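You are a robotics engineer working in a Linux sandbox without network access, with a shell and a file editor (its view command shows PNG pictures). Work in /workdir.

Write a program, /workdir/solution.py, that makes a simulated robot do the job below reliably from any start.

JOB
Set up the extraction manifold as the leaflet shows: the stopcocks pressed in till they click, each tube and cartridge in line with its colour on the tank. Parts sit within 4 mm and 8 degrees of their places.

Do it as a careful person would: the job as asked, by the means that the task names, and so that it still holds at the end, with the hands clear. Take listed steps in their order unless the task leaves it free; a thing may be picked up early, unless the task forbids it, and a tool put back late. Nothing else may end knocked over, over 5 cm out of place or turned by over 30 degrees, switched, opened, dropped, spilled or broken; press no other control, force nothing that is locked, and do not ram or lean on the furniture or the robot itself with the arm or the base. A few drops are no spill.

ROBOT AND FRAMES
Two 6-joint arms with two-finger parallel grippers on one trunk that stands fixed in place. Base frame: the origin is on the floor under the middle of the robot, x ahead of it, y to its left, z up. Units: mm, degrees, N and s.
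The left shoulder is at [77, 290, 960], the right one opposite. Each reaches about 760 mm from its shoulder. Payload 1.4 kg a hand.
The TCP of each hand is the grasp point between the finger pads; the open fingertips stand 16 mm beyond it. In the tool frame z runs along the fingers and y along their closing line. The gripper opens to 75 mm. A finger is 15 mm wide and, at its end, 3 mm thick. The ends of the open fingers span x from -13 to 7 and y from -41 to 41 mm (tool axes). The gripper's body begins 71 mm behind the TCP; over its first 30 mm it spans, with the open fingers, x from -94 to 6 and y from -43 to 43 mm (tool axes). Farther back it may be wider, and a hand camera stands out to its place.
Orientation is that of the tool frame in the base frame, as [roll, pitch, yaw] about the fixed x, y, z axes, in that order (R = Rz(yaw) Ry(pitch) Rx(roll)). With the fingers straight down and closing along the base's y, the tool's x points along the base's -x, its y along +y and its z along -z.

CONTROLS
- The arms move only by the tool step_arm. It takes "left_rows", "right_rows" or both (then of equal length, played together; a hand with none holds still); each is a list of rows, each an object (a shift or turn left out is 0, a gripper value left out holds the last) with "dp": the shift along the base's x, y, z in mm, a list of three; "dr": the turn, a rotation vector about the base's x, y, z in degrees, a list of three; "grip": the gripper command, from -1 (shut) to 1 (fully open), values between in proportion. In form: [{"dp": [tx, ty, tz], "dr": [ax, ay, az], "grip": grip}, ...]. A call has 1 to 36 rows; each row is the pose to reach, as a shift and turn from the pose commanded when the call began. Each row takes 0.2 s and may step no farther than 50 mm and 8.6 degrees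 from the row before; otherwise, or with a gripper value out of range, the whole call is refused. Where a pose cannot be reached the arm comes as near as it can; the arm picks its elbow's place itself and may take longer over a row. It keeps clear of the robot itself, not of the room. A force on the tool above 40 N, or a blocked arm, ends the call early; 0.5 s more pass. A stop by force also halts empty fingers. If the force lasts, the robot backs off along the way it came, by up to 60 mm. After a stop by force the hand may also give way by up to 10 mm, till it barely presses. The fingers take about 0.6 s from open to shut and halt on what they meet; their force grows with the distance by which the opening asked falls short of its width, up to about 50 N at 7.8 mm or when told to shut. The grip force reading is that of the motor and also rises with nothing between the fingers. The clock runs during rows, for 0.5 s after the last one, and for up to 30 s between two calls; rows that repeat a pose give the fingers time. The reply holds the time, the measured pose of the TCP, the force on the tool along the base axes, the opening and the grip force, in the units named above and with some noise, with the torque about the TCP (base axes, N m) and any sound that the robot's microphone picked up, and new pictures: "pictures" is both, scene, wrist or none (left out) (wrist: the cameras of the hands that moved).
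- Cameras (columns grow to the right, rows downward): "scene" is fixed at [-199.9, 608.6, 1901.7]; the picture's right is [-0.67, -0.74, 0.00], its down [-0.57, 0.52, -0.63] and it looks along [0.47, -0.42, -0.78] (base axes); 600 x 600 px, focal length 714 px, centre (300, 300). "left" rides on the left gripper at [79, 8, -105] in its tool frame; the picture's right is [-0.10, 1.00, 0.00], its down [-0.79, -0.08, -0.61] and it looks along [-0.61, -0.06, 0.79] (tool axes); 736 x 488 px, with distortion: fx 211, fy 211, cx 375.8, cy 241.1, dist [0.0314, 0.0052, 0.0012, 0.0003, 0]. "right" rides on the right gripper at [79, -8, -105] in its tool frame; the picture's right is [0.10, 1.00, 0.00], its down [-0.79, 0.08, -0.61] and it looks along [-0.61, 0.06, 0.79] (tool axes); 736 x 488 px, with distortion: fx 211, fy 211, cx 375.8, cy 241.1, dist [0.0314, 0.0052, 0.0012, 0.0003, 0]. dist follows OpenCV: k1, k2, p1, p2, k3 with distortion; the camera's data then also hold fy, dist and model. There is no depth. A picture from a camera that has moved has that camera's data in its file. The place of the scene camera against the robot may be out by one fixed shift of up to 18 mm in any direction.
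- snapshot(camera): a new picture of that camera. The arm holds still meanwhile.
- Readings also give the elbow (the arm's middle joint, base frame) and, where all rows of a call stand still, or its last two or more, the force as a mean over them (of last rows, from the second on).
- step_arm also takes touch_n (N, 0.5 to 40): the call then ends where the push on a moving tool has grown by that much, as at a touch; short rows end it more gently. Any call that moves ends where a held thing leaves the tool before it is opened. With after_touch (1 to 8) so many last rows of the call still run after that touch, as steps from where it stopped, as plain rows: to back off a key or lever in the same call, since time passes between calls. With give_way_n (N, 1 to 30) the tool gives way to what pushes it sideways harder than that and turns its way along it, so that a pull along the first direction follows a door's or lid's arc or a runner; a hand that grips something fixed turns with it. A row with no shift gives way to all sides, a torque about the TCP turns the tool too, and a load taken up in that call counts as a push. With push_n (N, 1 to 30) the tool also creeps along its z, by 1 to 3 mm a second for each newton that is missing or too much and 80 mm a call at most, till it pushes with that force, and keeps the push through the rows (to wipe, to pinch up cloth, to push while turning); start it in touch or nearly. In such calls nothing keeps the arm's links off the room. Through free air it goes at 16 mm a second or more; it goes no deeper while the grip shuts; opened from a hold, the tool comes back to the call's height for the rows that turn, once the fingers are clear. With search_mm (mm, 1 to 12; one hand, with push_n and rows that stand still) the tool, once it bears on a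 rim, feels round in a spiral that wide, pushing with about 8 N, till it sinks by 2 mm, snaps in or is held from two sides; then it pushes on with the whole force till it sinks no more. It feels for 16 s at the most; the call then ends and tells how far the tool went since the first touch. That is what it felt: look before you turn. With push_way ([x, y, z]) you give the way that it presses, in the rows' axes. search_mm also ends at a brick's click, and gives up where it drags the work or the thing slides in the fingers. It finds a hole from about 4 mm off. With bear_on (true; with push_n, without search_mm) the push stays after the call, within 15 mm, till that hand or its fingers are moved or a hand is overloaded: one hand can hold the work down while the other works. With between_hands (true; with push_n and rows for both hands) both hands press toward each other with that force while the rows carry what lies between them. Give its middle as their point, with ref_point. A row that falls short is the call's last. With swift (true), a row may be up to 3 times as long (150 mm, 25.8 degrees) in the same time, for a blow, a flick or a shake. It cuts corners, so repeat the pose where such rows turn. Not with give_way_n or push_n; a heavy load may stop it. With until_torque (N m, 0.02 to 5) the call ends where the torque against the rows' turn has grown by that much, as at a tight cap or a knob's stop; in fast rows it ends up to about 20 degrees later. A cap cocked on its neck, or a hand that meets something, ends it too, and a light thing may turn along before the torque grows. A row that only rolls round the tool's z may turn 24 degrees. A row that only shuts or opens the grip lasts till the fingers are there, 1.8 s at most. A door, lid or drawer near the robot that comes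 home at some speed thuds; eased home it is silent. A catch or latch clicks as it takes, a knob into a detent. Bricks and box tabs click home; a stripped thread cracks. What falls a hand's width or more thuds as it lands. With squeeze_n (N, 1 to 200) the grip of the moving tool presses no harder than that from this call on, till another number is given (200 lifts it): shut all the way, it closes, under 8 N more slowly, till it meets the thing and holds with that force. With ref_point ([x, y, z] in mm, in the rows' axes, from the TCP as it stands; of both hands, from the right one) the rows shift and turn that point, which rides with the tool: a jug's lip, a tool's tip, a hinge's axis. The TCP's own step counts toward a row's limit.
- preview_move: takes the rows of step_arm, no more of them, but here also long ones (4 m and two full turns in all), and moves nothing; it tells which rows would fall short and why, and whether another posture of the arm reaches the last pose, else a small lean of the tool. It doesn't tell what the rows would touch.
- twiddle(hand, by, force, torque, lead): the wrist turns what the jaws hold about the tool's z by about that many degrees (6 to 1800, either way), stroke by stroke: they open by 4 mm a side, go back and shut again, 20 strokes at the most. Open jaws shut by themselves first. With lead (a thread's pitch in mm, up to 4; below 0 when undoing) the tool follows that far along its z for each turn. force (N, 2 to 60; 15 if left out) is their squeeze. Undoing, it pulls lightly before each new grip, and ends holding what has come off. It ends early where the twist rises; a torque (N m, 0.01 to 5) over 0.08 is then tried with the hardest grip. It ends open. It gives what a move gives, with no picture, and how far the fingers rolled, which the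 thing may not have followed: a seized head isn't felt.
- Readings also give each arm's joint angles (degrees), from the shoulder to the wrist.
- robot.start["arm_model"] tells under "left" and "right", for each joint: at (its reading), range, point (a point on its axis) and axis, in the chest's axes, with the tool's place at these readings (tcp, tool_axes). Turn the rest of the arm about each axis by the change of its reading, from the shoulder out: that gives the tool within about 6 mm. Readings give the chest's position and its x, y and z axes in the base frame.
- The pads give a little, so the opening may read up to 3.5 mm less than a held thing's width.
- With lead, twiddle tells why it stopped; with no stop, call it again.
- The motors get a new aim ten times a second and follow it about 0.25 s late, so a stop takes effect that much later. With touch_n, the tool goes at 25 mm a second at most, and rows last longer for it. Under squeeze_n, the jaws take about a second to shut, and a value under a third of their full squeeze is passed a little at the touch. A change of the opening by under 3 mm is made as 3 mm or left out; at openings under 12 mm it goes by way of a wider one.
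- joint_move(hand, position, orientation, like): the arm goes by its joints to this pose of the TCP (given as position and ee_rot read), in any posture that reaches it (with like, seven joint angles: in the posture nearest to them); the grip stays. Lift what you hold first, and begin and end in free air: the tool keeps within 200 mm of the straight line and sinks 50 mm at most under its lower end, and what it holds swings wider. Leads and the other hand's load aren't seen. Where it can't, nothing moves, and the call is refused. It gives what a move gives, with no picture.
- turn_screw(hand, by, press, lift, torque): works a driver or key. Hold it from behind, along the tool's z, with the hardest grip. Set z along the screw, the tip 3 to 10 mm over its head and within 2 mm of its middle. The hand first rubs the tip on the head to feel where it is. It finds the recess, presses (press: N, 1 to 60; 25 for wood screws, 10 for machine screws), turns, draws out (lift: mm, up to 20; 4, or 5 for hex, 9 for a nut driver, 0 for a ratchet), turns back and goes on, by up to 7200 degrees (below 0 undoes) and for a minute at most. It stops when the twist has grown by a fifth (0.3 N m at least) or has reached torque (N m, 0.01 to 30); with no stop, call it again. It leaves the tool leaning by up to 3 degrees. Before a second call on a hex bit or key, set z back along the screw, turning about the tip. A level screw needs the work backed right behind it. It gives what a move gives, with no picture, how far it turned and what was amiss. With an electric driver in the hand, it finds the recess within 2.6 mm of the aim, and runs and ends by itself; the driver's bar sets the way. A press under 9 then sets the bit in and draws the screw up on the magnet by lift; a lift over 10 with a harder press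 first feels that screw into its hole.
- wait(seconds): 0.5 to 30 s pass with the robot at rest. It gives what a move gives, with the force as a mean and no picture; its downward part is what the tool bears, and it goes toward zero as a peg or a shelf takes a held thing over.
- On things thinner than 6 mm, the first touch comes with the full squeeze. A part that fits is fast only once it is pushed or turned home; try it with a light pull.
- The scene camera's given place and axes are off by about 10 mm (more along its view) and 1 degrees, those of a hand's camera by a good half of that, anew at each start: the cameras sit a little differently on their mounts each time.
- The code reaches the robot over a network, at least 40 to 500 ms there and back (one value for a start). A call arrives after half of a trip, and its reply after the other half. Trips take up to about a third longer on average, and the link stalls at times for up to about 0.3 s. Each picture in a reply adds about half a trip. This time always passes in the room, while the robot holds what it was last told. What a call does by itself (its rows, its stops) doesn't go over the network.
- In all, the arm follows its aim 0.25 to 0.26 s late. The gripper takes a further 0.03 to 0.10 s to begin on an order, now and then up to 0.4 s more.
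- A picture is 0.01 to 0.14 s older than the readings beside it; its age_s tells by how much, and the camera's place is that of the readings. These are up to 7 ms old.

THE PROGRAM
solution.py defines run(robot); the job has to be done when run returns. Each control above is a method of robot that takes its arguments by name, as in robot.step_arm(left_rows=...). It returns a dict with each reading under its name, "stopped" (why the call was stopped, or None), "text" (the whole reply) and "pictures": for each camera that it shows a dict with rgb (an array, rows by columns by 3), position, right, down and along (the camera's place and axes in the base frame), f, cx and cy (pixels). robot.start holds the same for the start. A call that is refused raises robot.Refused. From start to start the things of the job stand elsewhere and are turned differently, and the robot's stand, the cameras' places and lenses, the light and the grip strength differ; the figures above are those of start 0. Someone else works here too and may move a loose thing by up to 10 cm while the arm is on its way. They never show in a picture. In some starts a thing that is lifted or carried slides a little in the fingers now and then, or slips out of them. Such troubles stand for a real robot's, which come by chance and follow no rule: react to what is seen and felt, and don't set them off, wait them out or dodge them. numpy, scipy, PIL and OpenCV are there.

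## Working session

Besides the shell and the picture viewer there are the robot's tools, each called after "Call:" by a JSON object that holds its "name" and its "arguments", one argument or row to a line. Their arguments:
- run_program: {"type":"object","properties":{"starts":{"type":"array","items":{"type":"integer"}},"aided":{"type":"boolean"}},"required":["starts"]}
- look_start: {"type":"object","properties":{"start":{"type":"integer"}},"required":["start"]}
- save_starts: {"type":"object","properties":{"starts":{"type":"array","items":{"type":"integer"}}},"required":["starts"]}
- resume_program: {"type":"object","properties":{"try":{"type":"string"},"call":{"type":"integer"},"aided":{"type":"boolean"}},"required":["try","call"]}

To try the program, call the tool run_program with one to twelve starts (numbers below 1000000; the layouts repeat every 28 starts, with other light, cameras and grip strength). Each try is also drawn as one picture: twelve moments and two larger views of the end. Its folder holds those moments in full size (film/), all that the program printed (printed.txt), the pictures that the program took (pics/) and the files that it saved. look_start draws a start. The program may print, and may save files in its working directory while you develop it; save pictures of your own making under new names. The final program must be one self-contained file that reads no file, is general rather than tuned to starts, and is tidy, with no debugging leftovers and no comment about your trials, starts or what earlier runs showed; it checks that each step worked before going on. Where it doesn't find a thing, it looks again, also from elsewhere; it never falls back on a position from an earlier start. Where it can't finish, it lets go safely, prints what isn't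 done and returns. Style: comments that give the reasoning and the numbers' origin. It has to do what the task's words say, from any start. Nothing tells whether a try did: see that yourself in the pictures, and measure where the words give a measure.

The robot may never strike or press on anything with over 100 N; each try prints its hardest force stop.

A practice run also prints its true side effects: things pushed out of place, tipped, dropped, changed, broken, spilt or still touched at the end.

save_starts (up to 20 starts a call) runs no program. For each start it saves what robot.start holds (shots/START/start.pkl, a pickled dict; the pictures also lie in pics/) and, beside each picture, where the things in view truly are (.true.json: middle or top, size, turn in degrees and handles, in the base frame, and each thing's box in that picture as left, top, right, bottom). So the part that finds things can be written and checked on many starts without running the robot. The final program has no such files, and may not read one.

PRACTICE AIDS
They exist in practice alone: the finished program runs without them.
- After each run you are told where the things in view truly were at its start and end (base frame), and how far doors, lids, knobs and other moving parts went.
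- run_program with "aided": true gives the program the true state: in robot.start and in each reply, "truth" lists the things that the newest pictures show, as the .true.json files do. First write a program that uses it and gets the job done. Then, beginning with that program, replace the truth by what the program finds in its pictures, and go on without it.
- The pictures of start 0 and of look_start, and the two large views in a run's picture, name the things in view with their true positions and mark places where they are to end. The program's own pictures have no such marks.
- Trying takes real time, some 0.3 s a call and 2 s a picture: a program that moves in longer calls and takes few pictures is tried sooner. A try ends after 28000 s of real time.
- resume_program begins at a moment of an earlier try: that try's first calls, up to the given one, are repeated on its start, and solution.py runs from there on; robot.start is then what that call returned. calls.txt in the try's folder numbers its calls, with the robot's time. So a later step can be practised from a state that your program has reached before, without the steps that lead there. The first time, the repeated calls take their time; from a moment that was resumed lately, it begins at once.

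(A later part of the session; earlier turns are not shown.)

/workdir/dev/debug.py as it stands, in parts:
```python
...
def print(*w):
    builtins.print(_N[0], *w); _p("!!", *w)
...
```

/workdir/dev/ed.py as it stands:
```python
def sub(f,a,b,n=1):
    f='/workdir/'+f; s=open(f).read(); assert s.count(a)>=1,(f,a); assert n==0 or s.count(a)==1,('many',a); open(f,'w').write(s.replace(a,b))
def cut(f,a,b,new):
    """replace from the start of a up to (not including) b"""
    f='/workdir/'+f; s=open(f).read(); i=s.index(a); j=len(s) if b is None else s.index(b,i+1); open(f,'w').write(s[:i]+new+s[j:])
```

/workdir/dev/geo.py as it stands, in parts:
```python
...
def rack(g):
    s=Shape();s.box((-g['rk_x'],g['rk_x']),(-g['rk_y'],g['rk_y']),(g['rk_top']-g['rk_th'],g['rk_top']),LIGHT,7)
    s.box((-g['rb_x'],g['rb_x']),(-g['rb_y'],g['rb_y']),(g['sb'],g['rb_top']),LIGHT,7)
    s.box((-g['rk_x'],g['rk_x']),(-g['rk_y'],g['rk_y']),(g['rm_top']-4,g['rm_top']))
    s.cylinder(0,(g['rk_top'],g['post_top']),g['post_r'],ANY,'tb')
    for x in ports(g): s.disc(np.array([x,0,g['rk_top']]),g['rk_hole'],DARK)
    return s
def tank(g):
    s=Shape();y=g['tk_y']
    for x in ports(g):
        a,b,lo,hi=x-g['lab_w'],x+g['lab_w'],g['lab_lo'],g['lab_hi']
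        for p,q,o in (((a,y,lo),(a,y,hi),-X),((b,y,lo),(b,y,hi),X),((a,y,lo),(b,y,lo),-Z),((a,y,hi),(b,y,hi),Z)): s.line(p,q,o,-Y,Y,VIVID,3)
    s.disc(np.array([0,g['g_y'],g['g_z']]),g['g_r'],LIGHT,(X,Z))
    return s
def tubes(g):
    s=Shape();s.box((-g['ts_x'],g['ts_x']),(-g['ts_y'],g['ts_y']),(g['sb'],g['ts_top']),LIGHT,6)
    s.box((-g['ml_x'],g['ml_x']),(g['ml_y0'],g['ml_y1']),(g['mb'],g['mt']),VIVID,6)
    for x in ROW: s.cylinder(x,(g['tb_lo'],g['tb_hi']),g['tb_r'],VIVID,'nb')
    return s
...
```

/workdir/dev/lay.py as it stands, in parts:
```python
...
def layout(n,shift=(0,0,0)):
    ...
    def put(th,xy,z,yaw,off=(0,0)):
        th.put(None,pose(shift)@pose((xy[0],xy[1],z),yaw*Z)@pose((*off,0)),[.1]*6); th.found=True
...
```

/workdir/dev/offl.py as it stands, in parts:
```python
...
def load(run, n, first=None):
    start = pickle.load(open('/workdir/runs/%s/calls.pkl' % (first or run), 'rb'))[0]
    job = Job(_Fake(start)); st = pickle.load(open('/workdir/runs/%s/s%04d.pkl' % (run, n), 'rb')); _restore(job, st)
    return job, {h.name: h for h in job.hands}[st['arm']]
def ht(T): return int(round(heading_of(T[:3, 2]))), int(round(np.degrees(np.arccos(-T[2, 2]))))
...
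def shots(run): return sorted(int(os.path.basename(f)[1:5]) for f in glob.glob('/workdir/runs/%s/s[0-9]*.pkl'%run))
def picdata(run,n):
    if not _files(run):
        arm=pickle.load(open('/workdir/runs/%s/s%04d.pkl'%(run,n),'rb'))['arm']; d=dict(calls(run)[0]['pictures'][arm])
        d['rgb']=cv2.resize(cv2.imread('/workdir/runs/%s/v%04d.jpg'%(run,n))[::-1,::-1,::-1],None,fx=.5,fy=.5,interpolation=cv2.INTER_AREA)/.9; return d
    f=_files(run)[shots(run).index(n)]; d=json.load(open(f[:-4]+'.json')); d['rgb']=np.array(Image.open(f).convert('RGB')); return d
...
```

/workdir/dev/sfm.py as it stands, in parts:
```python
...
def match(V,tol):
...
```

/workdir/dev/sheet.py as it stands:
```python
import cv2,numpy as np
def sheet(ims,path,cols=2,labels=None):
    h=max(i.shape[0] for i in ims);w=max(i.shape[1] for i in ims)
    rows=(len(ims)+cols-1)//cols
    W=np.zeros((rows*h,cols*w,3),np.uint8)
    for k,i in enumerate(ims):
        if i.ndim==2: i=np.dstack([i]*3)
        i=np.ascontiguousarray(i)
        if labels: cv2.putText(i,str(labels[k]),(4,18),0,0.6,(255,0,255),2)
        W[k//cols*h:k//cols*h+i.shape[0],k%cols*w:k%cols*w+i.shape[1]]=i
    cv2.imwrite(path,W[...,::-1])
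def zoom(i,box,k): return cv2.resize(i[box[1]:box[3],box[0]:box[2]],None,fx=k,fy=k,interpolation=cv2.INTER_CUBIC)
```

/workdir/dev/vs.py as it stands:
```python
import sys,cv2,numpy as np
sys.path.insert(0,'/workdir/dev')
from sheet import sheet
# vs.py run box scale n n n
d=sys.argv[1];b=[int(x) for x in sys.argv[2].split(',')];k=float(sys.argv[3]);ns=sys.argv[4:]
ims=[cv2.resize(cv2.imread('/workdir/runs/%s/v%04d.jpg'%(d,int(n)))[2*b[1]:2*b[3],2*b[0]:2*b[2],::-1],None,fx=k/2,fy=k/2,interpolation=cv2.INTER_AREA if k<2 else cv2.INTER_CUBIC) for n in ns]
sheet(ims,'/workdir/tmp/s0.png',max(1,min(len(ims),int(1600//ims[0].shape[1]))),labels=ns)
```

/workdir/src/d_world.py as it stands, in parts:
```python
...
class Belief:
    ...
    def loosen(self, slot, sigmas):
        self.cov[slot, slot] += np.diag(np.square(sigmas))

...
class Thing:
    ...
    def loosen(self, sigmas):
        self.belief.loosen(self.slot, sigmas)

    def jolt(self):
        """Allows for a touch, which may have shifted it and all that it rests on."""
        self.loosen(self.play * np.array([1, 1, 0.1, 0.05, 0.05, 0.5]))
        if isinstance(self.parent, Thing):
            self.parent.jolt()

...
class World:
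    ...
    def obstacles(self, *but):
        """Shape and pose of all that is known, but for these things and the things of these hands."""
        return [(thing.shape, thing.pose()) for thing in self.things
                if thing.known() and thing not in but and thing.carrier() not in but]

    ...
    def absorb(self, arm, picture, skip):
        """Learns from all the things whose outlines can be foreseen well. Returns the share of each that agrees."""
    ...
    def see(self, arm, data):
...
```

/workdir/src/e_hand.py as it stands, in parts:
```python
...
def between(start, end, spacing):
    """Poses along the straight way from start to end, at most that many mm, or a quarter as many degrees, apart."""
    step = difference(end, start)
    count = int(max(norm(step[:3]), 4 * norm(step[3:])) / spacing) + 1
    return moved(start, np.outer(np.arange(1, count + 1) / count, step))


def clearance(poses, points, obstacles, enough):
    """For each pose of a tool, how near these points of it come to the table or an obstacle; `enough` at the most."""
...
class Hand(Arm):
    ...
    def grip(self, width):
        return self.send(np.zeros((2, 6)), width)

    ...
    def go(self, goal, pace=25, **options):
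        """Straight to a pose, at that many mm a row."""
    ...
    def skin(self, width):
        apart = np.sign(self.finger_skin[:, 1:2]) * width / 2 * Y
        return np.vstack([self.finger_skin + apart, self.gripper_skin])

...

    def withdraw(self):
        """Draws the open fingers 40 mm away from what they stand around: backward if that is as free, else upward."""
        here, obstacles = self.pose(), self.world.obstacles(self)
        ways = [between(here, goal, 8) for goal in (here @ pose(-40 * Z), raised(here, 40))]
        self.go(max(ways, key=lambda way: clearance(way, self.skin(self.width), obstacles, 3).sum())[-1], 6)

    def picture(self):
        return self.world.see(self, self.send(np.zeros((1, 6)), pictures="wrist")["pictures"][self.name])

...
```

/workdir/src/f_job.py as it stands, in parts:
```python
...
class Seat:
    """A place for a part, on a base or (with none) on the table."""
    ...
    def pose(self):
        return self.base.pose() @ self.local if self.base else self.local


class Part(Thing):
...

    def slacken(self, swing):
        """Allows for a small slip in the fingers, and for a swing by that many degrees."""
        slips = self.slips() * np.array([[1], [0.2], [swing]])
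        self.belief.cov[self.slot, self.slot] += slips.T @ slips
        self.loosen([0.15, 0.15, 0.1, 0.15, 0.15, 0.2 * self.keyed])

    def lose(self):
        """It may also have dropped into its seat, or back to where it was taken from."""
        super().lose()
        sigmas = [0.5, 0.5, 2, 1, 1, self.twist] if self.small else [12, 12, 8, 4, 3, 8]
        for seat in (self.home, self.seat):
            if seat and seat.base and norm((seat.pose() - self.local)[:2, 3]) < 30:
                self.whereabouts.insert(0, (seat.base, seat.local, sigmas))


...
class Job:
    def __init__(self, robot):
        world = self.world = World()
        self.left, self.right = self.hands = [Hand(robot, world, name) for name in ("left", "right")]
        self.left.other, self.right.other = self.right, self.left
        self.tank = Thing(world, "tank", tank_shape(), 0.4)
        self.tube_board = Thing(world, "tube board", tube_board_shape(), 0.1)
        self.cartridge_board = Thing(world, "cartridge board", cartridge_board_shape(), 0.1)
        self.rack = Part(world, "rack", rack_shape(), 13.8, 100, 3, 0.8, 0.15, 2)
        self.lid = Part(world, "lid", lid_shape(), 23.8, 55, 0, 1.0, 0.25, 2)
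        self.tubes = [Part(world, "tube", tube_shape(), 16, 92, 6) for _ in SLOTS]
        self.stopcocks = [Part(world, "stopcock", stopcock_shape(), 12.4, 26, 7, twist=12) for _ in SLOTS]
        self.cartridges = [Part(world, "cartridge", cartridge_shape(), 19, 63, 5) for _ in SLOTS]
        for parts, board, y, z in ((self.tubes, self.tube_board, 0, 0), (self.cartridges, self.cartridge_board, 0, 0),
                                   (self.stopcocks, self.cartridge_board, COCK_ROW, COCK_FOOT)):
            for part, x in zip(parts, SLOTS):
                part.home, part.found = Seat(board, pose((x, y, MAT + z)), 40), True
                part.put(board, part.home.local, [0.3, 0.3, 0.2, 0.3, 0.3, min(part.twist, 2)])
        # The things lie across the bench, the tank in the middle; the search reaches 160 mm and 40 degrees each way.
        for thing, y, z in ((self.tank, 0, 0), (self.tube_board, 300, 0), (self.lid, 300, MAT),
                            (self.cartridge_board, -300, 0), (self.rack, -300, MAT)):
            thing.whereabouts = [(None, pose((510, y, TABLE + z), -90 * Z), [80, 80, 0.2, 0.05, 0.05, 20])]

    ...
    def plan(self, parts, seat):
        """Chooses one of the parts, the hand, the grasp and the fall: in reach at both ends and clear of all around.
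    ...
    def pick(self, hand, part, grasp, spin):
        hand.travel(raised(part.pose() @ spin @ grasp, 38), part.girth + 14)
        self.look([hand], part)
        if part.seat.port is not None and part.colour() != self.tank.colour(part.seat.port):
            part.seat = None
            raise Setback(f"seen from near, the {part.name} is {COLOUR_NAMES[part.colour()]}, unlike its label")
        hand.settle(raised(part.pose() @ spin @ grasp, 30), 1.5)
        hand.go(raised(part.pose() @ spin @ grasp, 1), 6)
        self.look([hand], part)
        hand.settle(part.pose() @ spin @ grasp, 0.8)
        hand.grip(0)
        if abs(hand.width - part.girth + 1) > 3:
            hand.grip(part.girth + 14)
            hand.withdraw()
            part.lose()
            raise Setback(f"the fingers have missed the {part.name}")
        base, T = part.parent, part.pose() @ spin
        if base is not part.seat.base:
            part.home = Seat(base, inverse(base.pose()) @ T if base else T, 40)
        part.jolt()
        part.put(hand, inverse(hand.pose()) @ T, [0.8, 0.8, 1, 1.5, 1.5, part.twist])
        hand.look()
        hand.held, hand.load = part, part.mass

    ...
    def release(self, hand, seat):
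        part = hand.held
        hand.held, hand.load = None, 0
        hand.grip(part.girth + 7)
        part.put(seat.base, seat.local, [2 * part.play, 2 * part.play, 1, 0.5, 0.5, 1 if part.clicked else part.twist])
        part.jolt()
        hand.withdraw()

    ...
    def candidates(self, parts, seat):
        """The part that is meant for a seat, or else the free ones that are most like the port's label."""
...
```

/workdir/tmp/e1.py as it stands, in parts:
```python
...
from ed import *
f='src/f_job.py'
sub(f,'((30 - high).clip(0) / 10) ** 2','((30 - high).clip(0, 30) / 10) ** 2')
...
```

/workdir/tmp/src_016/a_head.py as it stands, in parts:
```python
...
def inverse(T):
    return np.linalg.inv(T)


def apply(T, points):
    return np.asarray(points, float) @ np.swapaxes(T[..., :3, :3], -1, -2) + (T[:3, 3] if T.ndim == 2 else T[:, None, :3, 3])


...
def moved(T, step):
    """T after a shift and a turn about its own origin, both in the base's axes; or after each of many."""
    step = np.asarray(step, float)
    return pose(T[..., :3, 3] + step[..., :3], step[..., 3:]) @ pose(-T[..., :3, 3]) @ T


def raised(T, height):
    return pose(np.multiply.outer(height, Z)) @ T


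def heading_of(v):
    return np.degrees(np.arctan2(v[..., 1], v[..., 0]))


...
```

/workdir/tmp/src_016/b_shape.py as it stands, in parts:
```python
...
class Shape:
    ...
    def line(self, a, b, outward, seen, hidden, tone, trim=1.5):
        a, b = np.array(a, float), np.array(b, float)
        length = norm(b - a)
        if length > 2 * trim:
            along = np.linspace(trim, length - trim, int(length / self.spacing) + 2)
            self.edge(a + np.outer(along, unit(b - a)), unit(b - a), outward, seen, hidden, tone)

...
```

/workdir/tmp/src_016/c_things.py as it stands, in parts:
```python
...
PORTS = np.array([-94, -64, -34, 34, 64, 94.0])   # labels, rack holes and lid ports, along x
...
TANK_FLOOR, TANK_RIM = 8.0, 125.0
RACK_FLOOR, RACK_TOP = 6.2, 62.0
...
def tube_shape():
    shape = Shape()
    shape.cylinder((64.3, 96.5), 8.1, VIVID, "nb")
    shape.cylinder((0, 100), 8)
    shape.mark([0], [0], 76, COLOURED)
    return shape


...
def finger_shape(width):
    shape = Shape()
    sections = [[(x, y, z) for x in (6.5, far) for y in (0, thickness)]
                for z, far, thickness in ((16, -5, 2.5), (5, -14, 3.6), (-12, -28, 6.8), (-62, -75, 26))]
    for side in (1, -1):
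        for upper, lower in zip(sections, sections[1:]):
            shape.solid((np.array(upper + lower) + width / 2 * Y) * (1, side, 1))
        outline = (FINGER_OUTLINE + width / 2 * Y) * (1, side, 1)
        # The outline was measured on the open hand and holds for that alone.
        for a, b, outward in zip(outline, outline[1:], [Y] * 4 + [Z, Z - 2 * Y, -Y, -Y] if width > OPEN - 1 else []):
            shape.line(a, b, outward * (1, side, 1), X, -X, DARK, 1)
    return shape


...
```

View /workdir/tmp/s0.png

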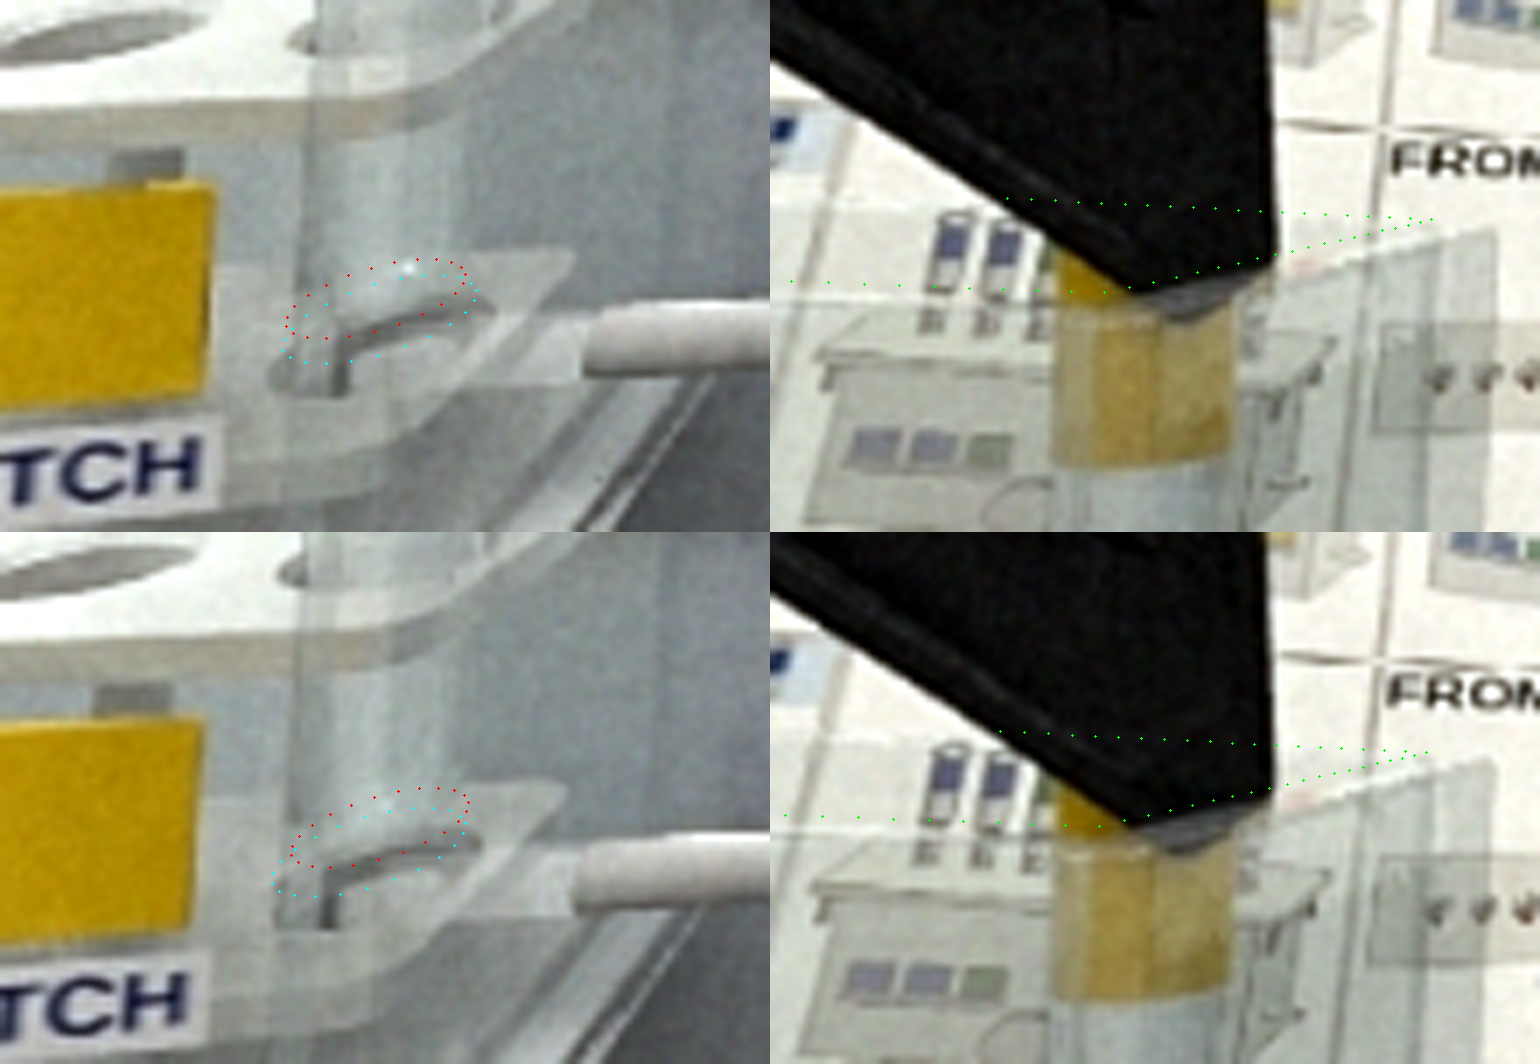

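```bash
cd /workdir/dev; export OMP_NUM_THREADS=1 OPENBLAS_NUM_THREADS=1; cat lay.py | head -30; cat > t28.py <<'E'
from lay import *
def sim(n,depth,height):
    job,cols=layout(n,(0,0,0)); out=[]
    for t in job.tubes: t.depth,t.height=depth,height
    for k,i in enumerate(cols['tube']): job.tubes[i].votes[0,k//2]=1
    for k in range(6): job.tank.votes[k,k//2]=1
    job.rack.put(job.tank,pose(TANK_FLOOR*Z),[.1]*6)
    for port,x in list(enumerate(PORTS))[::-1]:
        seat=Seat(job.rack,pose((x,0,RACK_FLOOR)),RACK_TOP-RACK_FLOOR,port,(0,6,12))
        parts=job.candidates(job.tubes,seat)
        if port in(0,5):
            part,h,g,spin=job.plan(parts,seat); ob=job.world.obstacles(part,*job.hands); P=raised(seat.pose()@g,part.fall)[None]
            out.append('%3d,%d f%-2d o%.1f c%.1f'%(*ht(g),part.fall,clearance(P,h.skin(22),ob,9)[0],clearance(P,h.skin(15),ob,9)[0]))
        else: part=parts[0]; part.seat=seat
        part.put(seat.base,seat.local,[.1]*6)
    return ' | '.join(out)
for n in map(int,sys.argv[1:]): print('%2d'%n,'   ||   '.join(sim(n,d,h) for d,h in((6,92),(10,92),(10,94))),flush=True)
E
python t28.py 2 4 6 9 12 15 16 17 18 20 21 27
```

```text
from offl import *
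from offl import _Fake
def truth(n):
    seen={}
    for cam in ('scene','left','right'):
        for t in json.load(open('/workdir/shots/%d/pics/000_%s.true.json'%(n,cam)))['things']: seen[(t['name'],tuple(t['centre']))]=t
    return list(seen.values())
def layout(n,shift=(0,0,0)):
    start=pickle.load(open('/workdir/shots/%d/start.pkl'%n,'rb')); job=Job(_Fake(start)); T=truth(n)
    by=lambda name:[t for t in T if name in t['name']]
    def put(th,xy,z,yaw,off=(0,0)):
        th.put(None,pose(shift)@pose((xy[0],xy[1],z),yaw*Z)@pose((*off,0)),[.1]*6); th.found=True
    t=by('tank')[0]; put(job.tank,t['centre'],TABLE,t['yaw'],(-11,12.5))
    t=by('rack')[0]; put(job.rack,t['centre'],TABLE+MAT,t['yaw'])
    t=by('lid')[0]; put(job.lid,t['centre'],TABLE+MAT,t['yaw'])
    cols={}
    for name,board,parts in (('tube',job.tube_board,job.tubes),('cartridge',job.cartridge_board,job.cartridges)):
        ts=by(name)
        if len(ts)!=6: print('only',len(ts),name,n)
        c=np.array([t['centre'] for t in ts]); put(board,(c.max(0)+c.min(0))/2,TABLE,ts[0]['yaw'])
        cols[name]=[int(np.argmin([norm(p.pose()[:2,3]-np.array(t['centre'][:2])) for p in parts])) for t in ts]
    return job,cols
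if __name__=='__main__':
    for n in range(28):
        job,cols=layout(n); print(n,*[(t.pose()[:2,3].round().astype(int).tolist(),int(round(heading_of(t.pose()[:3,0])))) for t in (job.tank,job.rack,job.lid,job.tube_board,job.cartridge_board)],cols)
 2  30,45 f6  o2.1 c3.8 | 100,45 f6  o1.6 c4.2   ||    30,45 f6  o4.5 c6.2 | 100,45 f6  o2.5 c5.0   ||    30,45 f6  o4.5 c6.3 | 100,40 f0  o1.6 c4.4
 4   0,55 f0  o5.8 c6.9 |   0,30 f12 o4.6 c4.6   ||     0,55 f0  o6.9 c8.5 |   0,30 f12 o4.8 c4.8   ||     0,55 f0  o7.2 c9.0 |   0,30 f12 o5.0 c5.0
 6  30,50 f6  o1.8 c3.6 | 100,45 f6  o1.6 c4.2   ||    40,45 f6  o3.4 c5.1 | 100,45 f6  o2.5 c5.0   ||    30,50 f6  o4.4 c5.4 | 100,40 f0  o1.6 c4.4
 9  80,45 f6  o1.6 c4.2 | 100,45 f6  o1.6 c4.2   ||    30,45 f6  o4.5 c6.2 | 100,45 f6  o2.5 c5.0   ||    30,45 f6  o4.5 c6.3 | 100,40 f0  o1.6 c4.4
12  30,45 f6  o2.1 c3.8 | 100,45 f6  o1.6 c4.2   ||    30,45 f6  o4.5 c6.2 | 100,45 f6  o2.5 c5.0   ||    30,45 f6  o4.5 c6.3 | 100,40 f0  o1.6 c4.4
15  30,50 f6  o1.8 c3.6 | 100,45 f6  o1.6 c4.2   ||    30,50 f6  o3.2 c4.4 | 100,45 f6  o2.5 c5.0   ||    30,50 f6  o4.4 c5.4 | 100,40 f0  o1.6 c4.4
16   0,55 f0  o5.8 c6.9 |   0,25 f12 o5.5 c5.5   ||     0,55 f0  o6.9 c8.5 |   0,25 f12 o5.7 c5.7   ||     0,55 f0  o7.2 c9.0 |  10,25 f12 o4.5 c5.1
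17  30,45 f6  o2.1 c3.8 | 100,45 f6  o1.6 c4.2   ||    30,45 f6  o4.5 c6.2 | 100,45 f6  o2.5 c5.0   ||    30,45 f6  o4.5 c6.3 | 100,40 f0  o1.6 c4.4
18  30,50 f6  o1.8 c3.6 | 100,45 f6  o1.6 c4.2   ||    40,45 f6  o3.4 c5.1 | 100,45 f6  o2.5 c5.0   ||    30,50 f6  o4.4 c5.4 | 100,40 f0  o1.6 c4.4
20  80,45 f6  o1.6 c4.2 | 100,45 f6  o1.6 c4.2   ||    40,45 f6  o3.4 c5.1 | 100,45 f6  o2.5 c5.0   ||    80,40 f0  o1.6 c4.4 | 100,40 f0  o1.6 c4.4
21   0,55 f0  o5.8 c6.9 |   0,25 f12 o5.5 c5.5   ||     0,55 f0  o6.9 c8.5 |   0,25 f12 o5.7 c5.7   ||     0,55 f0  o7.2 c9.0 |   0,25 f6  o4.2 c4.2
27  30,45 f6  o2.1 c3.8 | 100,45 f6  o1.6 c4.2   ||    30,45 f6  o4.5 c6.2 | 100,45 f6  o2.5 c5.0   ||    30,45 f6  o4.5 c6.3 | 100,40 f0  o1.6 c4.4
```

```bash
cd /workdir; cp -r src tmp/src_020; cd dev; export OMP_NUM_THREADS=1 OPENBLAS_NUM_THREADS=1; cat ed.py; python - <<'E'
from ed import *
sub('c_things.py','((16, -5, 2.5), (5, -14, 3.6),','((16, -8, 3), (5, -14, 3.6),')
E
sed -i 's/((6,92),(10,92),(10,94))/((6,92),(10,93),(11,93))/' t28.py; python t28.py 2 4 6 9 15 16 20
```

```text
def sub(f,a,b,n=1):
    f='/workdir/'+f; s=open(f).read(); assert s.count(a)>=1,(f,a); assert n==0 or s.count(a)==1,('many',a); open(f,'w').write(s.replace(a,b))
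def cut(f,a,b,new):
    """replace from the start of a up to (not including) b"""
    f='/workdir/'+f; s=open(f).read(); i=s.index(a); j=len(s) if b is None else s.index(b,i+1); open(f,'w').write(s[:i]+new+s[j:])
 2  30,45 f6  o2.1 c3.8 | 100,45 f6  o1.6 c4.2   ||    30,45 f6  o4.5 c6.3 | 100,40 f0  o1.6 c4.4   ||    30,45 f6  o5.1 c6.7 | 100,40 f0  o1.8 c4.5
 4   0,55 f0  o5.8 c6.9 |   0,30 f12 o4.6 c4.6   ||     0,55 f0  o7.2 c9.0 |  10,25 f12 o4.5 c4.8   ||     0,55 f0  o7.2 c9.0 |   0,30 f12 o4.6 c4.6
 6  30,50 f6  o1.8 c3.6 | 100,45 f6  o1.6 c4.2   ||    40,45 f6  o3.4 c5.6 | 100,40 f0  o1.6 c4.4   ||    40,45 f6  o3.9 c6.1 | 100,40 f0  o1.8 c4.5
 9  80,45 f6  o1.6 c4.2 | 100,45 f6  o1.6 c4.2   ||    30,45 f6  o4.5 c6.3 | 100,40 f0  o1.6 c4.4   ||    30,45 f6  o5.1 c6.7 | 100,40 f0  o1.8 c4.5
15  30,50 f6  o1.8 c3.6 | 100,45 f6  o1.6 c4.2   ||    40,50 f6  o3.2 c4.1 | 100,40 f0  o1.6 c4.4   ||    30,50 f6  o4.0 c5.0 | 100,40 f0  o1.8 c4.5
16   0,55 f0  o5.8 c6.9 |   0,25 f12 o5.5 c5.5   ||     0,55 f0  o7.2 c9.0 |   0,25 f12 o5.7 c5.7   ||     0,55 f0  o7.2 c9.0 |  10,25 f12 o4.1 c4.7
20  80,45 f6  o1.6 c4.2 | 100,45 f6  o1.6 c4.2   ||    80,40 f0  o1.6 c4.4 | 100,40 f0  o1.6 c4.4   ||    40,45 f6  o3.9 c6.1 | 100,40 f0  o1.8 c4.5Traceback (most recent call last):
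  File "<stdin>", line 2, in <module>
  File "/workdir/dev/ed.py", line 2, in sub
    f='/workdir/'+f; s=open(f).read(); assert s.count(a)>=1,(f,a); assert n==0 or s.count(a)==1,('many',a); open(f,'w').write(s.replace(a,b))
                       ~~~~^^^
FileNotFoundError: [Errno 2] No such file or directory: '/workdir/c_things.py'
```

```bash
cd /workdir/dev; export OMP_NUM_THREADS=1 OPENBLAS_NUM_THREADS=1; python - <<'E'
from ed import *
sub('src/c_things.py','((16, -5, 2.5), (5, -14, 3.6),','((16, -8, 3), (5, -14, 3.6),')
sub('src/f_job.py','tube_shape(), 16, 92, 6)','tube_shape(), 16, 93, 11)')
E
cat > t29.py <<'E'
# rooms on withdrawing, at the last look while each part was held
from offl import *
for run in sys.argv[1:]:
    prev=None; out=[]
    for n in shots(run):
        st=pickle.load(open('/workdir/runs/%s/s%04d.pkl'%(run,n),'rb')); cur=None
        for i,(par,d) in enumerate(st['things']):
            if i>=7 and isinstance(par,str): cur=(i,par,n)
        if prev and (not cur or cur[0]!=prev[0]):
            job,arm=load(run,prev[2]); part=job.world.things[prev[0]]; h=part.parent
            here=raised(part.seat.pose(),part.fall+1)@inverse(part.pose())@h.pose(); ob=job.world.obstacles(h)
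            ways=[between(here,g,8) for g in (here@pose(-40*Z),raised(here,40))]
            room=lambda way,gap:clearance(way,h.skin(part.girth+2*gap),ob,8).min()
            way=np.concatenate([here[None],ways[0]]); gap=max((3.5,5,6.5,8),key=lambda g:min(g,room(way,g)))
            out.append('%s %.1f/%.1f/%.1f g%g'%(part.name[0],room(here[None],3.5),room(ways[0],3.5),room(ways[1],3.5),gap))
        prev=cur
    print(run[-2:],' | '.join(out[:3]+out[6:11]+out[-6:]))
E
python t29.py 020_start58 020_start62 020_start72 020_start77 020_start83
```

```text
58 r 2.9/3.7/6.7 g3.5 | t 2.8/4.5/2.8 g3.5 | t 6.4/6.8/7.2 g5 | t 0.3/1.2/0.3 g3.5 | l 8.0/8.0/8.0 g8 | s 8.0/8.0/8.0 g8 | s 5.6/6.6/6.3 g5 | s 5.2/6.3/6.2 g5 | c 8.0/8.0/8.0 g8 | c 4.4/8.0/4.2 g8 | c 5.3/8.0/3.4 g8 | c 8.0/8.0/8.0 g8 | c 5.1/8.0/3.2 g8 | c 5.5/8.0/3.6 g8
62 r 2.2/2.5/6.2 g3.5 | t -0.1/0.8/-0.0 g3.5 | t 5.2/5.7/5.4 g5 | t 1.9/3.4/2.6 g3.5 | l 8.0/8.0/8.0 g8 | s 7.4/8.0/8.0 g8 | s 6.1/7.2/7.0 g5 | s 6.7/7.6/7.8 g5 | c 8.0/8.0/8.0 g8 | c 5.5/8.0/3.7 g8 | c 3.4/7.3/1.6 g8 | c 8.0/8.0/8.0 g8 | c 5.0/8.0/3.1 g6.5 | c 5.5/8.0/3.7 g8
72 r 7.7/7.6/8.0 g8 | t 6.1/8.0/6.1 g6.5 | t 6.8/8.0/8.0 g6.5 | t 5.4/5.5/7.5 g8 | l 8.0/8.0/8.0 g8 | s 7.6/8.0/8.0 g8 | s 7.4/8.0/7.9 g5 | s 7.8/8.0/8.0 g6.5 | c 8.0/8.0/8.0 g8 | c 3.6/6.8/1.8 g8 | c 3.2/6.0/1.4 g8 | c 8.0/8.0/8.0 g8 | c 4.6/7.3/2.8 g8 | c 4.0/6.7/2.2 g8
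77 r 7.1/7.0/8.0 g6.5 | t 4.8/8.0/4.8 g5 | t 3.6/4.3/8.0 g5 | t 7.3/7.1/8.0 g8 | l 8.0/8.0/8.0 g8 | s 8.0/8.0/8.0 g8 | s 8.0/8.0/8.0 g6.5 | s 7.2/8.0/8.0 g5 | c 8.0/8.0/8.0 g8 | c 3.9/8.0/2.0 g8 | c 4.7/8.0/2.8 g8 | c 8.0/8.0/8.0 g8 | c 3.8/6.6/2.0 g8 | c 4.1/7.3/2.3 g8
83 r 4.1/3.8/7.3 g5 | t -1.0/1.2/-1.0 g3.5 | t 6.0/6.6/7.3 g5 | t 1.0/1.9/1.4 g3.5 | l 8.0/8.0/8.0 g8 | s 8.0/8.0/8.0 g8 | s 6.3/7.6/7.3 g5 | s 4.8/5.7/6.4 g5 | c 8.0/8.0/8.0 g8 | c 4.4/8.0/2.6 g8 | c 5.7/8.0/4.1 g8 | c 8.0/8.0/8.0 g8 | c 5.9/8.0/4.5 g8 | c 4.2/8.0/2.4 g8
```

```bash
cd /workdir/dev; export OMP_NUM_THREADS=1 OPENBLAS_NUM_THREADS=1; python - <<'E'
from ed import *
cut('src/e_hand.py','    def withdraw(self):','    def picture(self):','''    def let_go(self, part):
        """Opens the fingers as far as gives them most room inside and out, and draws them 40 mm back along themselves.

        That way is as free as the grasp was. Going up, they might catch under a cartridge's rim."""
        here, obstacles = self.pose()[None], self.world.obstacles(self, part)
        gap = max((3.5, 5, 6.5, 8), key=lambda gap: clearance(here, self.skin(part.girth + 2 * gap), obstacles, gap)[0])
        self.grip(part.girth + 2 * gap)
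        self.go(self.pose() @ pose(-40 * Z), 6)

''')
sub('src/f_job.py','''            hand.grip(part.girth + 14)
            hand.withdraw()
            part.lose()
''','''            hand.let_go(part)
            part.lose()
''')
sub('src/f_job.py','''        hand.grip(part.girth + 7)
''','')
sub('src/f_job.py','''        part.jolt()
        hand.withdraw()
''','''        part.jolt()
        hand.let_go(part)
''')
sub('src/f_job.py','''        part.jolt()
        part.put(hand, inverse(hand.pose()) @ T, [0.8, 0.8, 1, 1.5, 1.5, part.twist])
''','''        part.jolt()
        part.pass_to(hand, T)
''')
cut('src/f_job.py','    def slacken(self, swing):','    def lose(self):','''    def slacken(self, swing, forward=0.2):
        """Allows for a small slip in the fingers, and for a swing by that many degrees."""
        slips = self.slips() * np.array([[1], [forward], [swing]])
        self.belief.cov[self.slot, self.slot] += slips.T @ slips
        self.loosen([0.15, 0.15, 0.1, 0.15, 0.15, 0.2 * self.keyed])

    def pass_to(self, hand, T):
        """Notes that it has been gripped at T. The pads centre it between them and set it square to their closing line."""
        gripped = inverse(hand.pose()) @ T @ pose(self.height * Z)
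        axis = gripped[:3, 2]
        gripped = moved(gripped, np.r_[-gripped[1, 3] * Y, np.degrees(np.cross(axis, axis * (1, 0, 1)))])
        self.put(hand, gripped @ pose(-self.height * Z), [0.3, 0.3, 0.3, 0.4, 0.4, self.twist])
        self.slacken(1.5, 0.8)

''')
E
cat > t30.py <<'E'
# the look right after each pick, with the old and the centred prior; then the next look
from offl import *
import re
def tell(job,part):
    T=inverse(part.parent.pose())@part.pose(); g=apply(T,part.height*Z); 
    return np.r_[g[1],T[1,3],g[0],g[2],heading_of(part.pose()[:3,0])-heading_of(part.home.pose()[:3,0])]
res={}
for run in sys.argv[2:]:
    for l in open('/workdir/runs/%s/log.txt'%run):
        m=re.match(r'(\d+) \* pick (%s)'%sys.argv[1],l)
        if not m: continue
        n=int(m.group(1)); row=[]
        for new in (0,1):
            job,arm=load(run,n); part=[t for t in job.world.things if isinstance(t,Part) and t.parent is arm][0]; arm.held=None
            part.depth,part.height=(6,92) if part.name=='tube' else (part.depth,part.height)
            if new: part.pass_to(arm,part.pose())
            pic=job.world.see(arm,picdata(run,n)); sh=job.world.absorb(arm,pic,[arm.other.fingers]); row.append(np.r_[tell(job,part),sh.get(part,0)])
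        res[run[-2:],n]=np.array(row)
        d=abs(row[0]-row[1])
        if d[:4].max()>0.7 or d[4]>4 or abs(row[1][4])>8: print(run[-2:],n,*row)
a=np.array(list(res.values())); print(len(a),'mean',a.mean(0),'sd',a.std(0),sep='\n')
E
python t30.py stopcock $(cd ../runs; ls -d 020_*)
```

```text
62 374 [ 0.15  0.2   0.08  7.58 -8.92  0.86] [ 0.1   0.09  0.07  7.58 -9.22  0.86]
65 369 [ 2.41  1.84 -2.56  5.95 15.62  0.58] [ 0.1   0.08 -3.11  5.29  1.02  0.68]
71 421 [ 0.86  0.45 -0.35  5.63  2.52  0.64] [ 0.07  0.04 -0.21  5.66 -0.68  0.64]
72 514 [-0.74 -0.76  0.91  6.9  -0.73  0.82] [0.01 0.04 0.84 6.67 2.89 0.91]
73 480 [-0.71 -0.5  -0.21  8.51  1.33  0.68] [-0.23 -0.19  1.12  8.9   3.06  0.59]
74 695 [1.24 1.23 0.08 7.57 4.78 0.65] [ 0.14  0.12  0.15  7.58 -0.57  0.59]
76 376 [-0.87 -0.76 -0.48  6.36 -4.19  0.91] [-0.12 -0.06 -0.38  6.34 -1.31  0.77]
76 545 [ -0.09  -0.26   0.79   7.   -19.97   0.92] [ -0.05  -0.05   0.8    6.95 -19.59   0.92]
77 368 [ 0.99  0.92  0.32  8.04 -2.91  0.82] [ 0.19  0.15  0.46  8.1  -2.86  0.65]
76
mean
[[ 0.18  0.14  0.16  6.94  0.24  0.79]
 [ 0.08  0.07  0.18  6.91 -0.17  0.78]]
sd
[[0.5  0.44 0.9  0.65 3.64 0.12]
 [0.19 0.15 0.91 0.7  3.03 0.12]]
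```

```bash
cd /workdir/dev; export OMP_NUM_THREADS=1 OPENBLAS_NUM_THREADS=1; python t30.py cartridge $(cd ../runs; ls -d 020_*) | tail -14; python t30.py 'rack|lid' $(cd ../runs; ls -d 020_*) | tail -12; python t21.py $(cd ../runs; ls -d 020_*) 2>&1 | cut -c1-200
```

```text
73 710 [-0.08 -0.23  1.06  5.12 -0.03  0.69] [-0.1  -0.09  1.32  4.42 -0.02  0.67]
73 813 [-0.35  0.17 -0.66  5.61 -0.01  0.61] [-0.26 -0.12 -0.27  4.85  0.    0.61]
73 845 [-0.08  0.07  0.34  5.68  0.05  0.91] [-0.04 -0.03  0.7   4.96  0.06  0.88]
73 896 [-0.01 -0.51  1.41  6.58 -0.02  0.89] [-0.06 -0.09  1.87  5.66 -0.    0.89]
74 1097 [ 1.22  0.87 -0.47  5.47 -0.06  0.86] [ 1.16  0.52 -0.09  4.71 -0.08  0.86]
77 704 [ 0.05 -0.82 -0.04  6.02  0.02  0.79] [-0.1  -0.11  0.14  5.62  0.04  0.87]
77 817 [ 0.34 -0.88  0.17  4.9   0.04  0.9 ] [ 0.22 -0.09  0.41  4.42  0.07  0.85]
58
mean
[[ 0.02  0.01  0.05  5.41 -0.02  0.7 ]
 [ 0.03  0.02  0.22  5.02 -0.01  0.69]]
sd
[[0.38 0.55 0.73 0.59 0.07 0.16]
 [0.36 0.19 0.72 0.54 0.08 0.16]]
68 29 [ 0.35 -0.03  1.12  0.01  0.15  0.77] [ 0.37 -0.05  0.54  1.73  0.15  0.78]
25
mean
[[ 0.07 -0.1   0.32  0.79  0.05  0.88]
 [ 0.08 -0.08  0.27  1.01  0.07  0.88]]
sd
[[0.46 0.31 0.74 1.15 0.1  0.06]
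 [0.41 0.17 0.71 1.22 0.11 0.06]]
020_start58 CC--C-CCC -94: 0 (12,±1) | -64: -1 (11,±1) | -34: -1 (7,±1) | 34: -0 (4,±1) | 64: 1 (2,±0) | 94: 0 (1,±0)
020_start60 -CCCCCC -94: -1 (7,±1) | -64: 1 (6,±1) | -34: 1 (5,±0) | 34: 1 (3,±0) | 64: 1 (2,±0) | 94: 0 (1,±0)
020_start62 C-CC--CCC -94: -1 (11,±1) | -64: 1 (12,±1) | -34: -1 (6,±1) | 34: 3 (4,±3) | 64: 2 (2,±0) | 94: 2 (1,±0)
020_start65 ---- 
020_start68 CCCCCC- -94: -0 (9,±1) | -64: -0 (8,±1) | -34: -1 (6,±1) | 34: -1 (5,±0) | 64: 1 (4,±1) | 94: -2 (3,±1)
020_start71 CC-CCCC- -94: -0 (11,±1) | -64: 0 (8,±1) | -34: -4 (7,±2) | 34: 1 (3,±0) | 64: 2 (2,±0) | 94: 3 (1,±0)
020_start72 CCCCCC- -94: -3 (9,±1) | -64: 2 (3,±0) | -34: -1 (3,±1) | 34: 1 (4,±1) | 64: 1 (3,±0) | 94: -0 (2,±0)
020_start73 C-CCCCC -94: -1 (11,±1) | -64: 0 (10,±1) | -34: -0 (6,±1) | 34: -0 (3,±1) | 64: 0 (2,±0) | 94: -0 (1,±0)
020_start74 CCCCCC -94: -1 (7,±1) | -64: -1 (6,±1) | -34: -2 (6,±1) | 34: 0 (4,±1) | 64: 2 (3,±0) | 94: 2 (1,±0)
020_start76 CC-CCCC -94: 1 (10,±2) | -64: -1 (9,±1) | -34: 1 (7,±1) | 34: -1 (4,±1) | 64: 1 (2,±0) | 94: 0 (1,±0)
020_start77 CCCCCC -94: 2 (6,±1) | -64: -0 (4,±1) | -34: 1 (4,±1) | 34: 0 (4,±0) | 64: 1 (3,±0) | 94: 0 (2,±0)
020_start83 C-C--CCCC- -94: -4 (8,±2) | -64: -0 (7,±1) | -34: -1 (5,±1) | 34: 0 (4,±1) | 64: 0 (3,±0) | 94: 1 (2,±0)
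```

```bash
cd /workdir/dev; export OMP_NUM_THREADS=1 OPENBLAS_NUM_THREADS=1; awk '$1>=26 && $1<=66' ../runs/020_start74/log.txt | grep "look\|JUMP" | cut -c1-150 | head -34; python vs.py 020_start74 130,0,630,420 1.05 35 40 43 44 59 60
```

```text
27   look r jump [-0.3  0.5 -0.5] tank 0.75 cartrB 1.00 rack 0.82 
32   look r jump [ 0.2  0.2 -0.5] tank 0.72 cartrB 1.00 rack 0.88 
36   look r jump [ 0.  -0.4 -0.6] tank 0.76 cartrB 1.00 rack* 0.82 held [ 0.1 -0.   0.1  0.   0.   0. ]
40   JUMP r scene [-4. -1.  1.  0.  0.  0.]
40   look r jump [-3.8 -0.7  1.5] tube B 1.00 rack* 0.33 tube 0.90 held [ 0.  0.  0.  0. -0.  0.]
41   look l jump [-0.3 -0.3 -0.1] finge 0.90 tank 1.00 cartrB 0.93 rack* 0.37 stopc 0.43 cartr 0.56 held [ 0.  -0.2  0.5 -0.1  0.1 -0.1]
43   JUMP r scene [-2. -2.  1.  0.  0.  0.]
43   JUMP r rack [ 2.9 -7.9  2.2 -5.6 -2.1  0. ]
43   look r jump [-1.6 -1.1  0.8] tube B 1.00 rack* 0.54 tube 0.86 held [ 2.7 -8.7  2.4 -6.6 -1.9 -0.1]
44   JUMP l rack [-3.2  8.7 -3.7  3.8  1.4  0. ]
44   look l jump [ 0.1  0.2 -0.1] finge 0.94 tank 0.98 cartrB 0.93 rack* 0.56 stopc 0.50 cartr 0.50 held [-3.6  8.3 -2.5  3.   1.3 -0.4]
46   JUMP r scene [ 2. -2. -1.  0.  0.  0.]
46   JUMP r rack [ 3.1 -8.2  1.7 -4.7 -1.8 -0. ]
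46   look r jump [ 1.8 -1.9 -0.9] tube B 1.00 rack* 0.64 tube 0.95 held [ 2.7 -8.5  1.6 -4.8 -1.5  0.3]
47   look l jump [0.1 0.3 0.2] finge 0.96 tank 0.99 cartrB 0.93 rack* 0.72 stopc 0.54 cartr 0.59 held [-0.1  0.1 -0.   0.   0.1  0.2]
49   look r jump [ 0.1 -0.4 -0.3] rack* 0.63 tube 0.94 held [-0.1  0.1 -0.1  0.1  0.1  0.1]
50   look l jump [ 0.   0.1 -0. ] finge 0.96 tank 0.99 cartrB 0.93 rack* 0.68 stopc 0.46 cartr 0.61 held [-0.   0.1  0.   0.1  0.   0.1]
59   JUMP r scene [-3. -1.  1.  0.  0.  0.]
59   look r jump [-3.1 -0.8  1.2] rack* 0.66 tube 0.94 held [ 1.  -2.1  0.  -1.6 -0.7 -0.1]
60   look l jump [0.1 0.1 0.2] finge 0.94 tank 0.99 cartrB 0.93 rack* 0.55 stopc 0.43 cartr 0.61 held [-0.1  0.2 -0.1  0.  -0.   0.1]
62   look r jump [-0.1 -0.1 -0.1] rack* 0.67 tube 1.00 held [-0.1  0.2 -0.2 -0.  -0.1  0.1]
63   look l jump [0.  0.1 0. ] finge 0.96 tank 0.99 cartrB 0.93 rack* 0.64 stopc 0.50 cartr 0.61 held [-0.1  0.2 -0.   0.1  0.   0.1]
65   JUMP r scene [-2. -2.  0.  0.  0.  0.]
65   look r jump [-2.  -1.7  0.2] rack* 0.66 tube 0.94 held [ 0.   0.2 -0.1 -0.1  0.  -0. ]
66   look l jump [0.  0.1 0. ] finge 0.91 tank 1.00 cartrB 0.93 rack* 0.51 stopc 0.50 cartr 0.61 held [-0.1  0.2 -0.   0.1  0.   0.1][ WARN:0@0.008] global loadsave.cpp:275 findDecoder imread_('/workdir/runs/020_start74/v0035.jpg'): can't open/read file: check file path/integrity
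Traceback (most recent call last):
  File "/workdir/dev/vs.py", line 6, in <module>
    ims=[cv2.resize(cv2.imread('/workdir/runs/%s/v%04d.jpg'%(d,int(n)))[2*b[1]:2*b[3],2*b[0]:2*b[2],::-1],None,fx=k/2,fy=k/2,interpolation=cv2.INTER_AREA if k<2 else cv2.INTER_CUBIC) for n in ns]
                    ~~~~~~~~~~~~~~~~~~~~~~~~~~~~~~~~~~~~~~~~~~~~~~~~~~~^^^^^^^^^^^^^^^^^^^^^^^^^^^^^^^^^^
TypeError: 'NoneType' object is not subscriptable
```

View /workdir/tmp/s0.png

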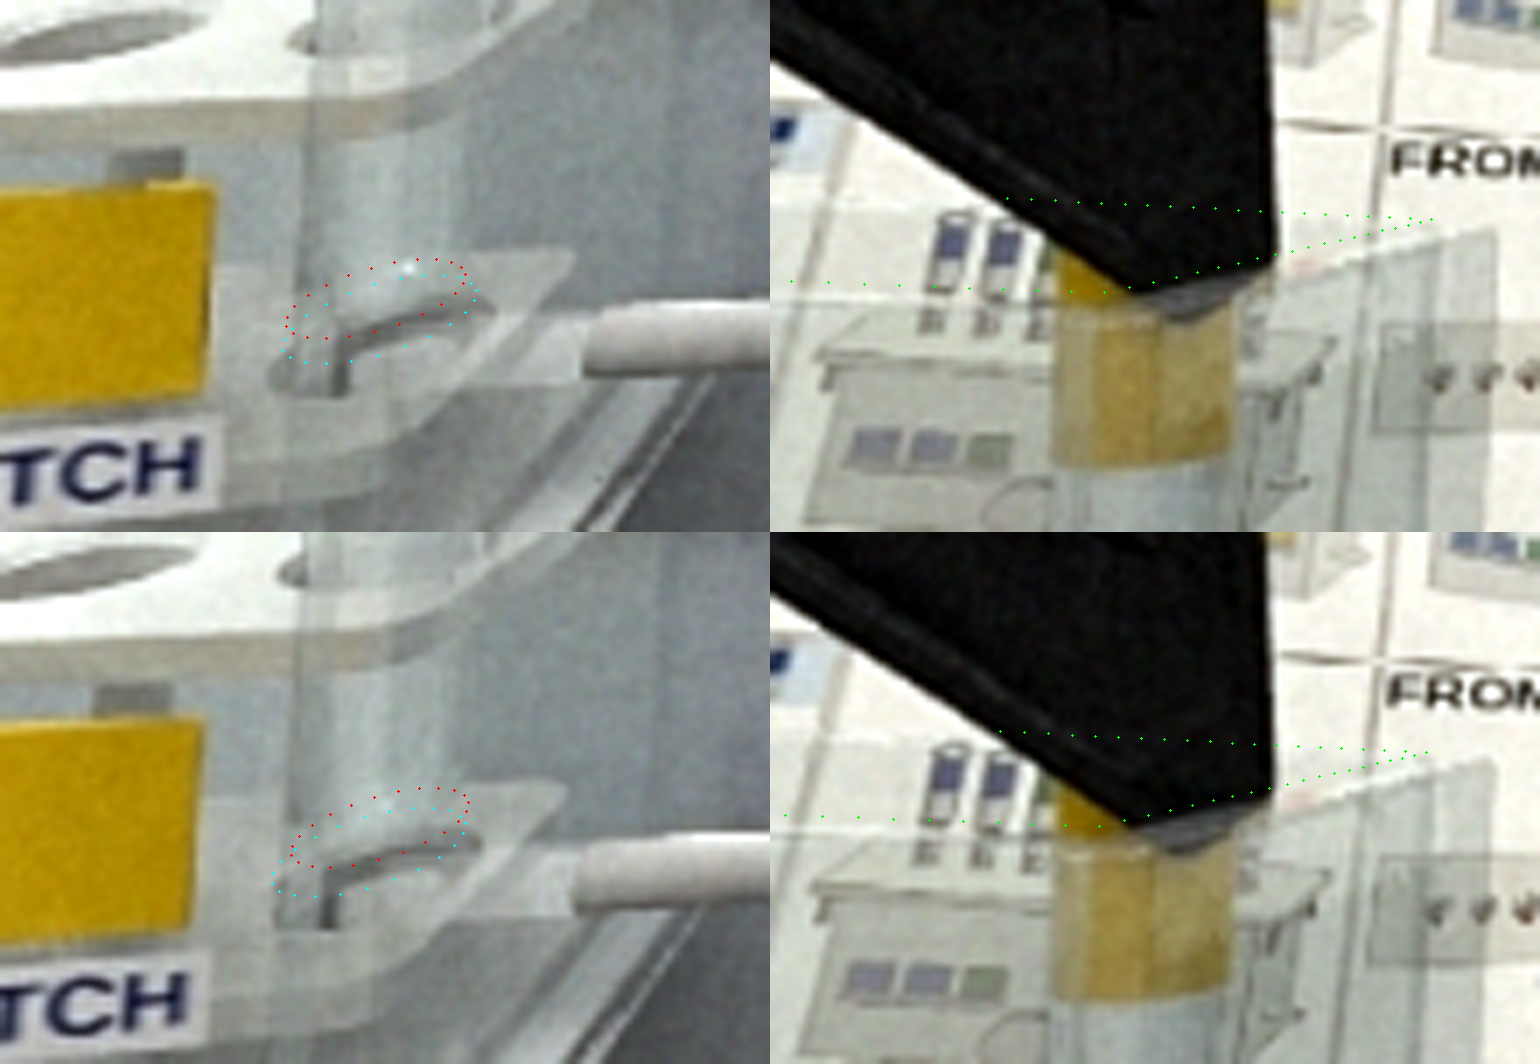

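```bash
cd /workdir/dev; python vs.py 020_start74 0,0,736,488 1.05 40 41 59 60
```

```text
(no output)
```

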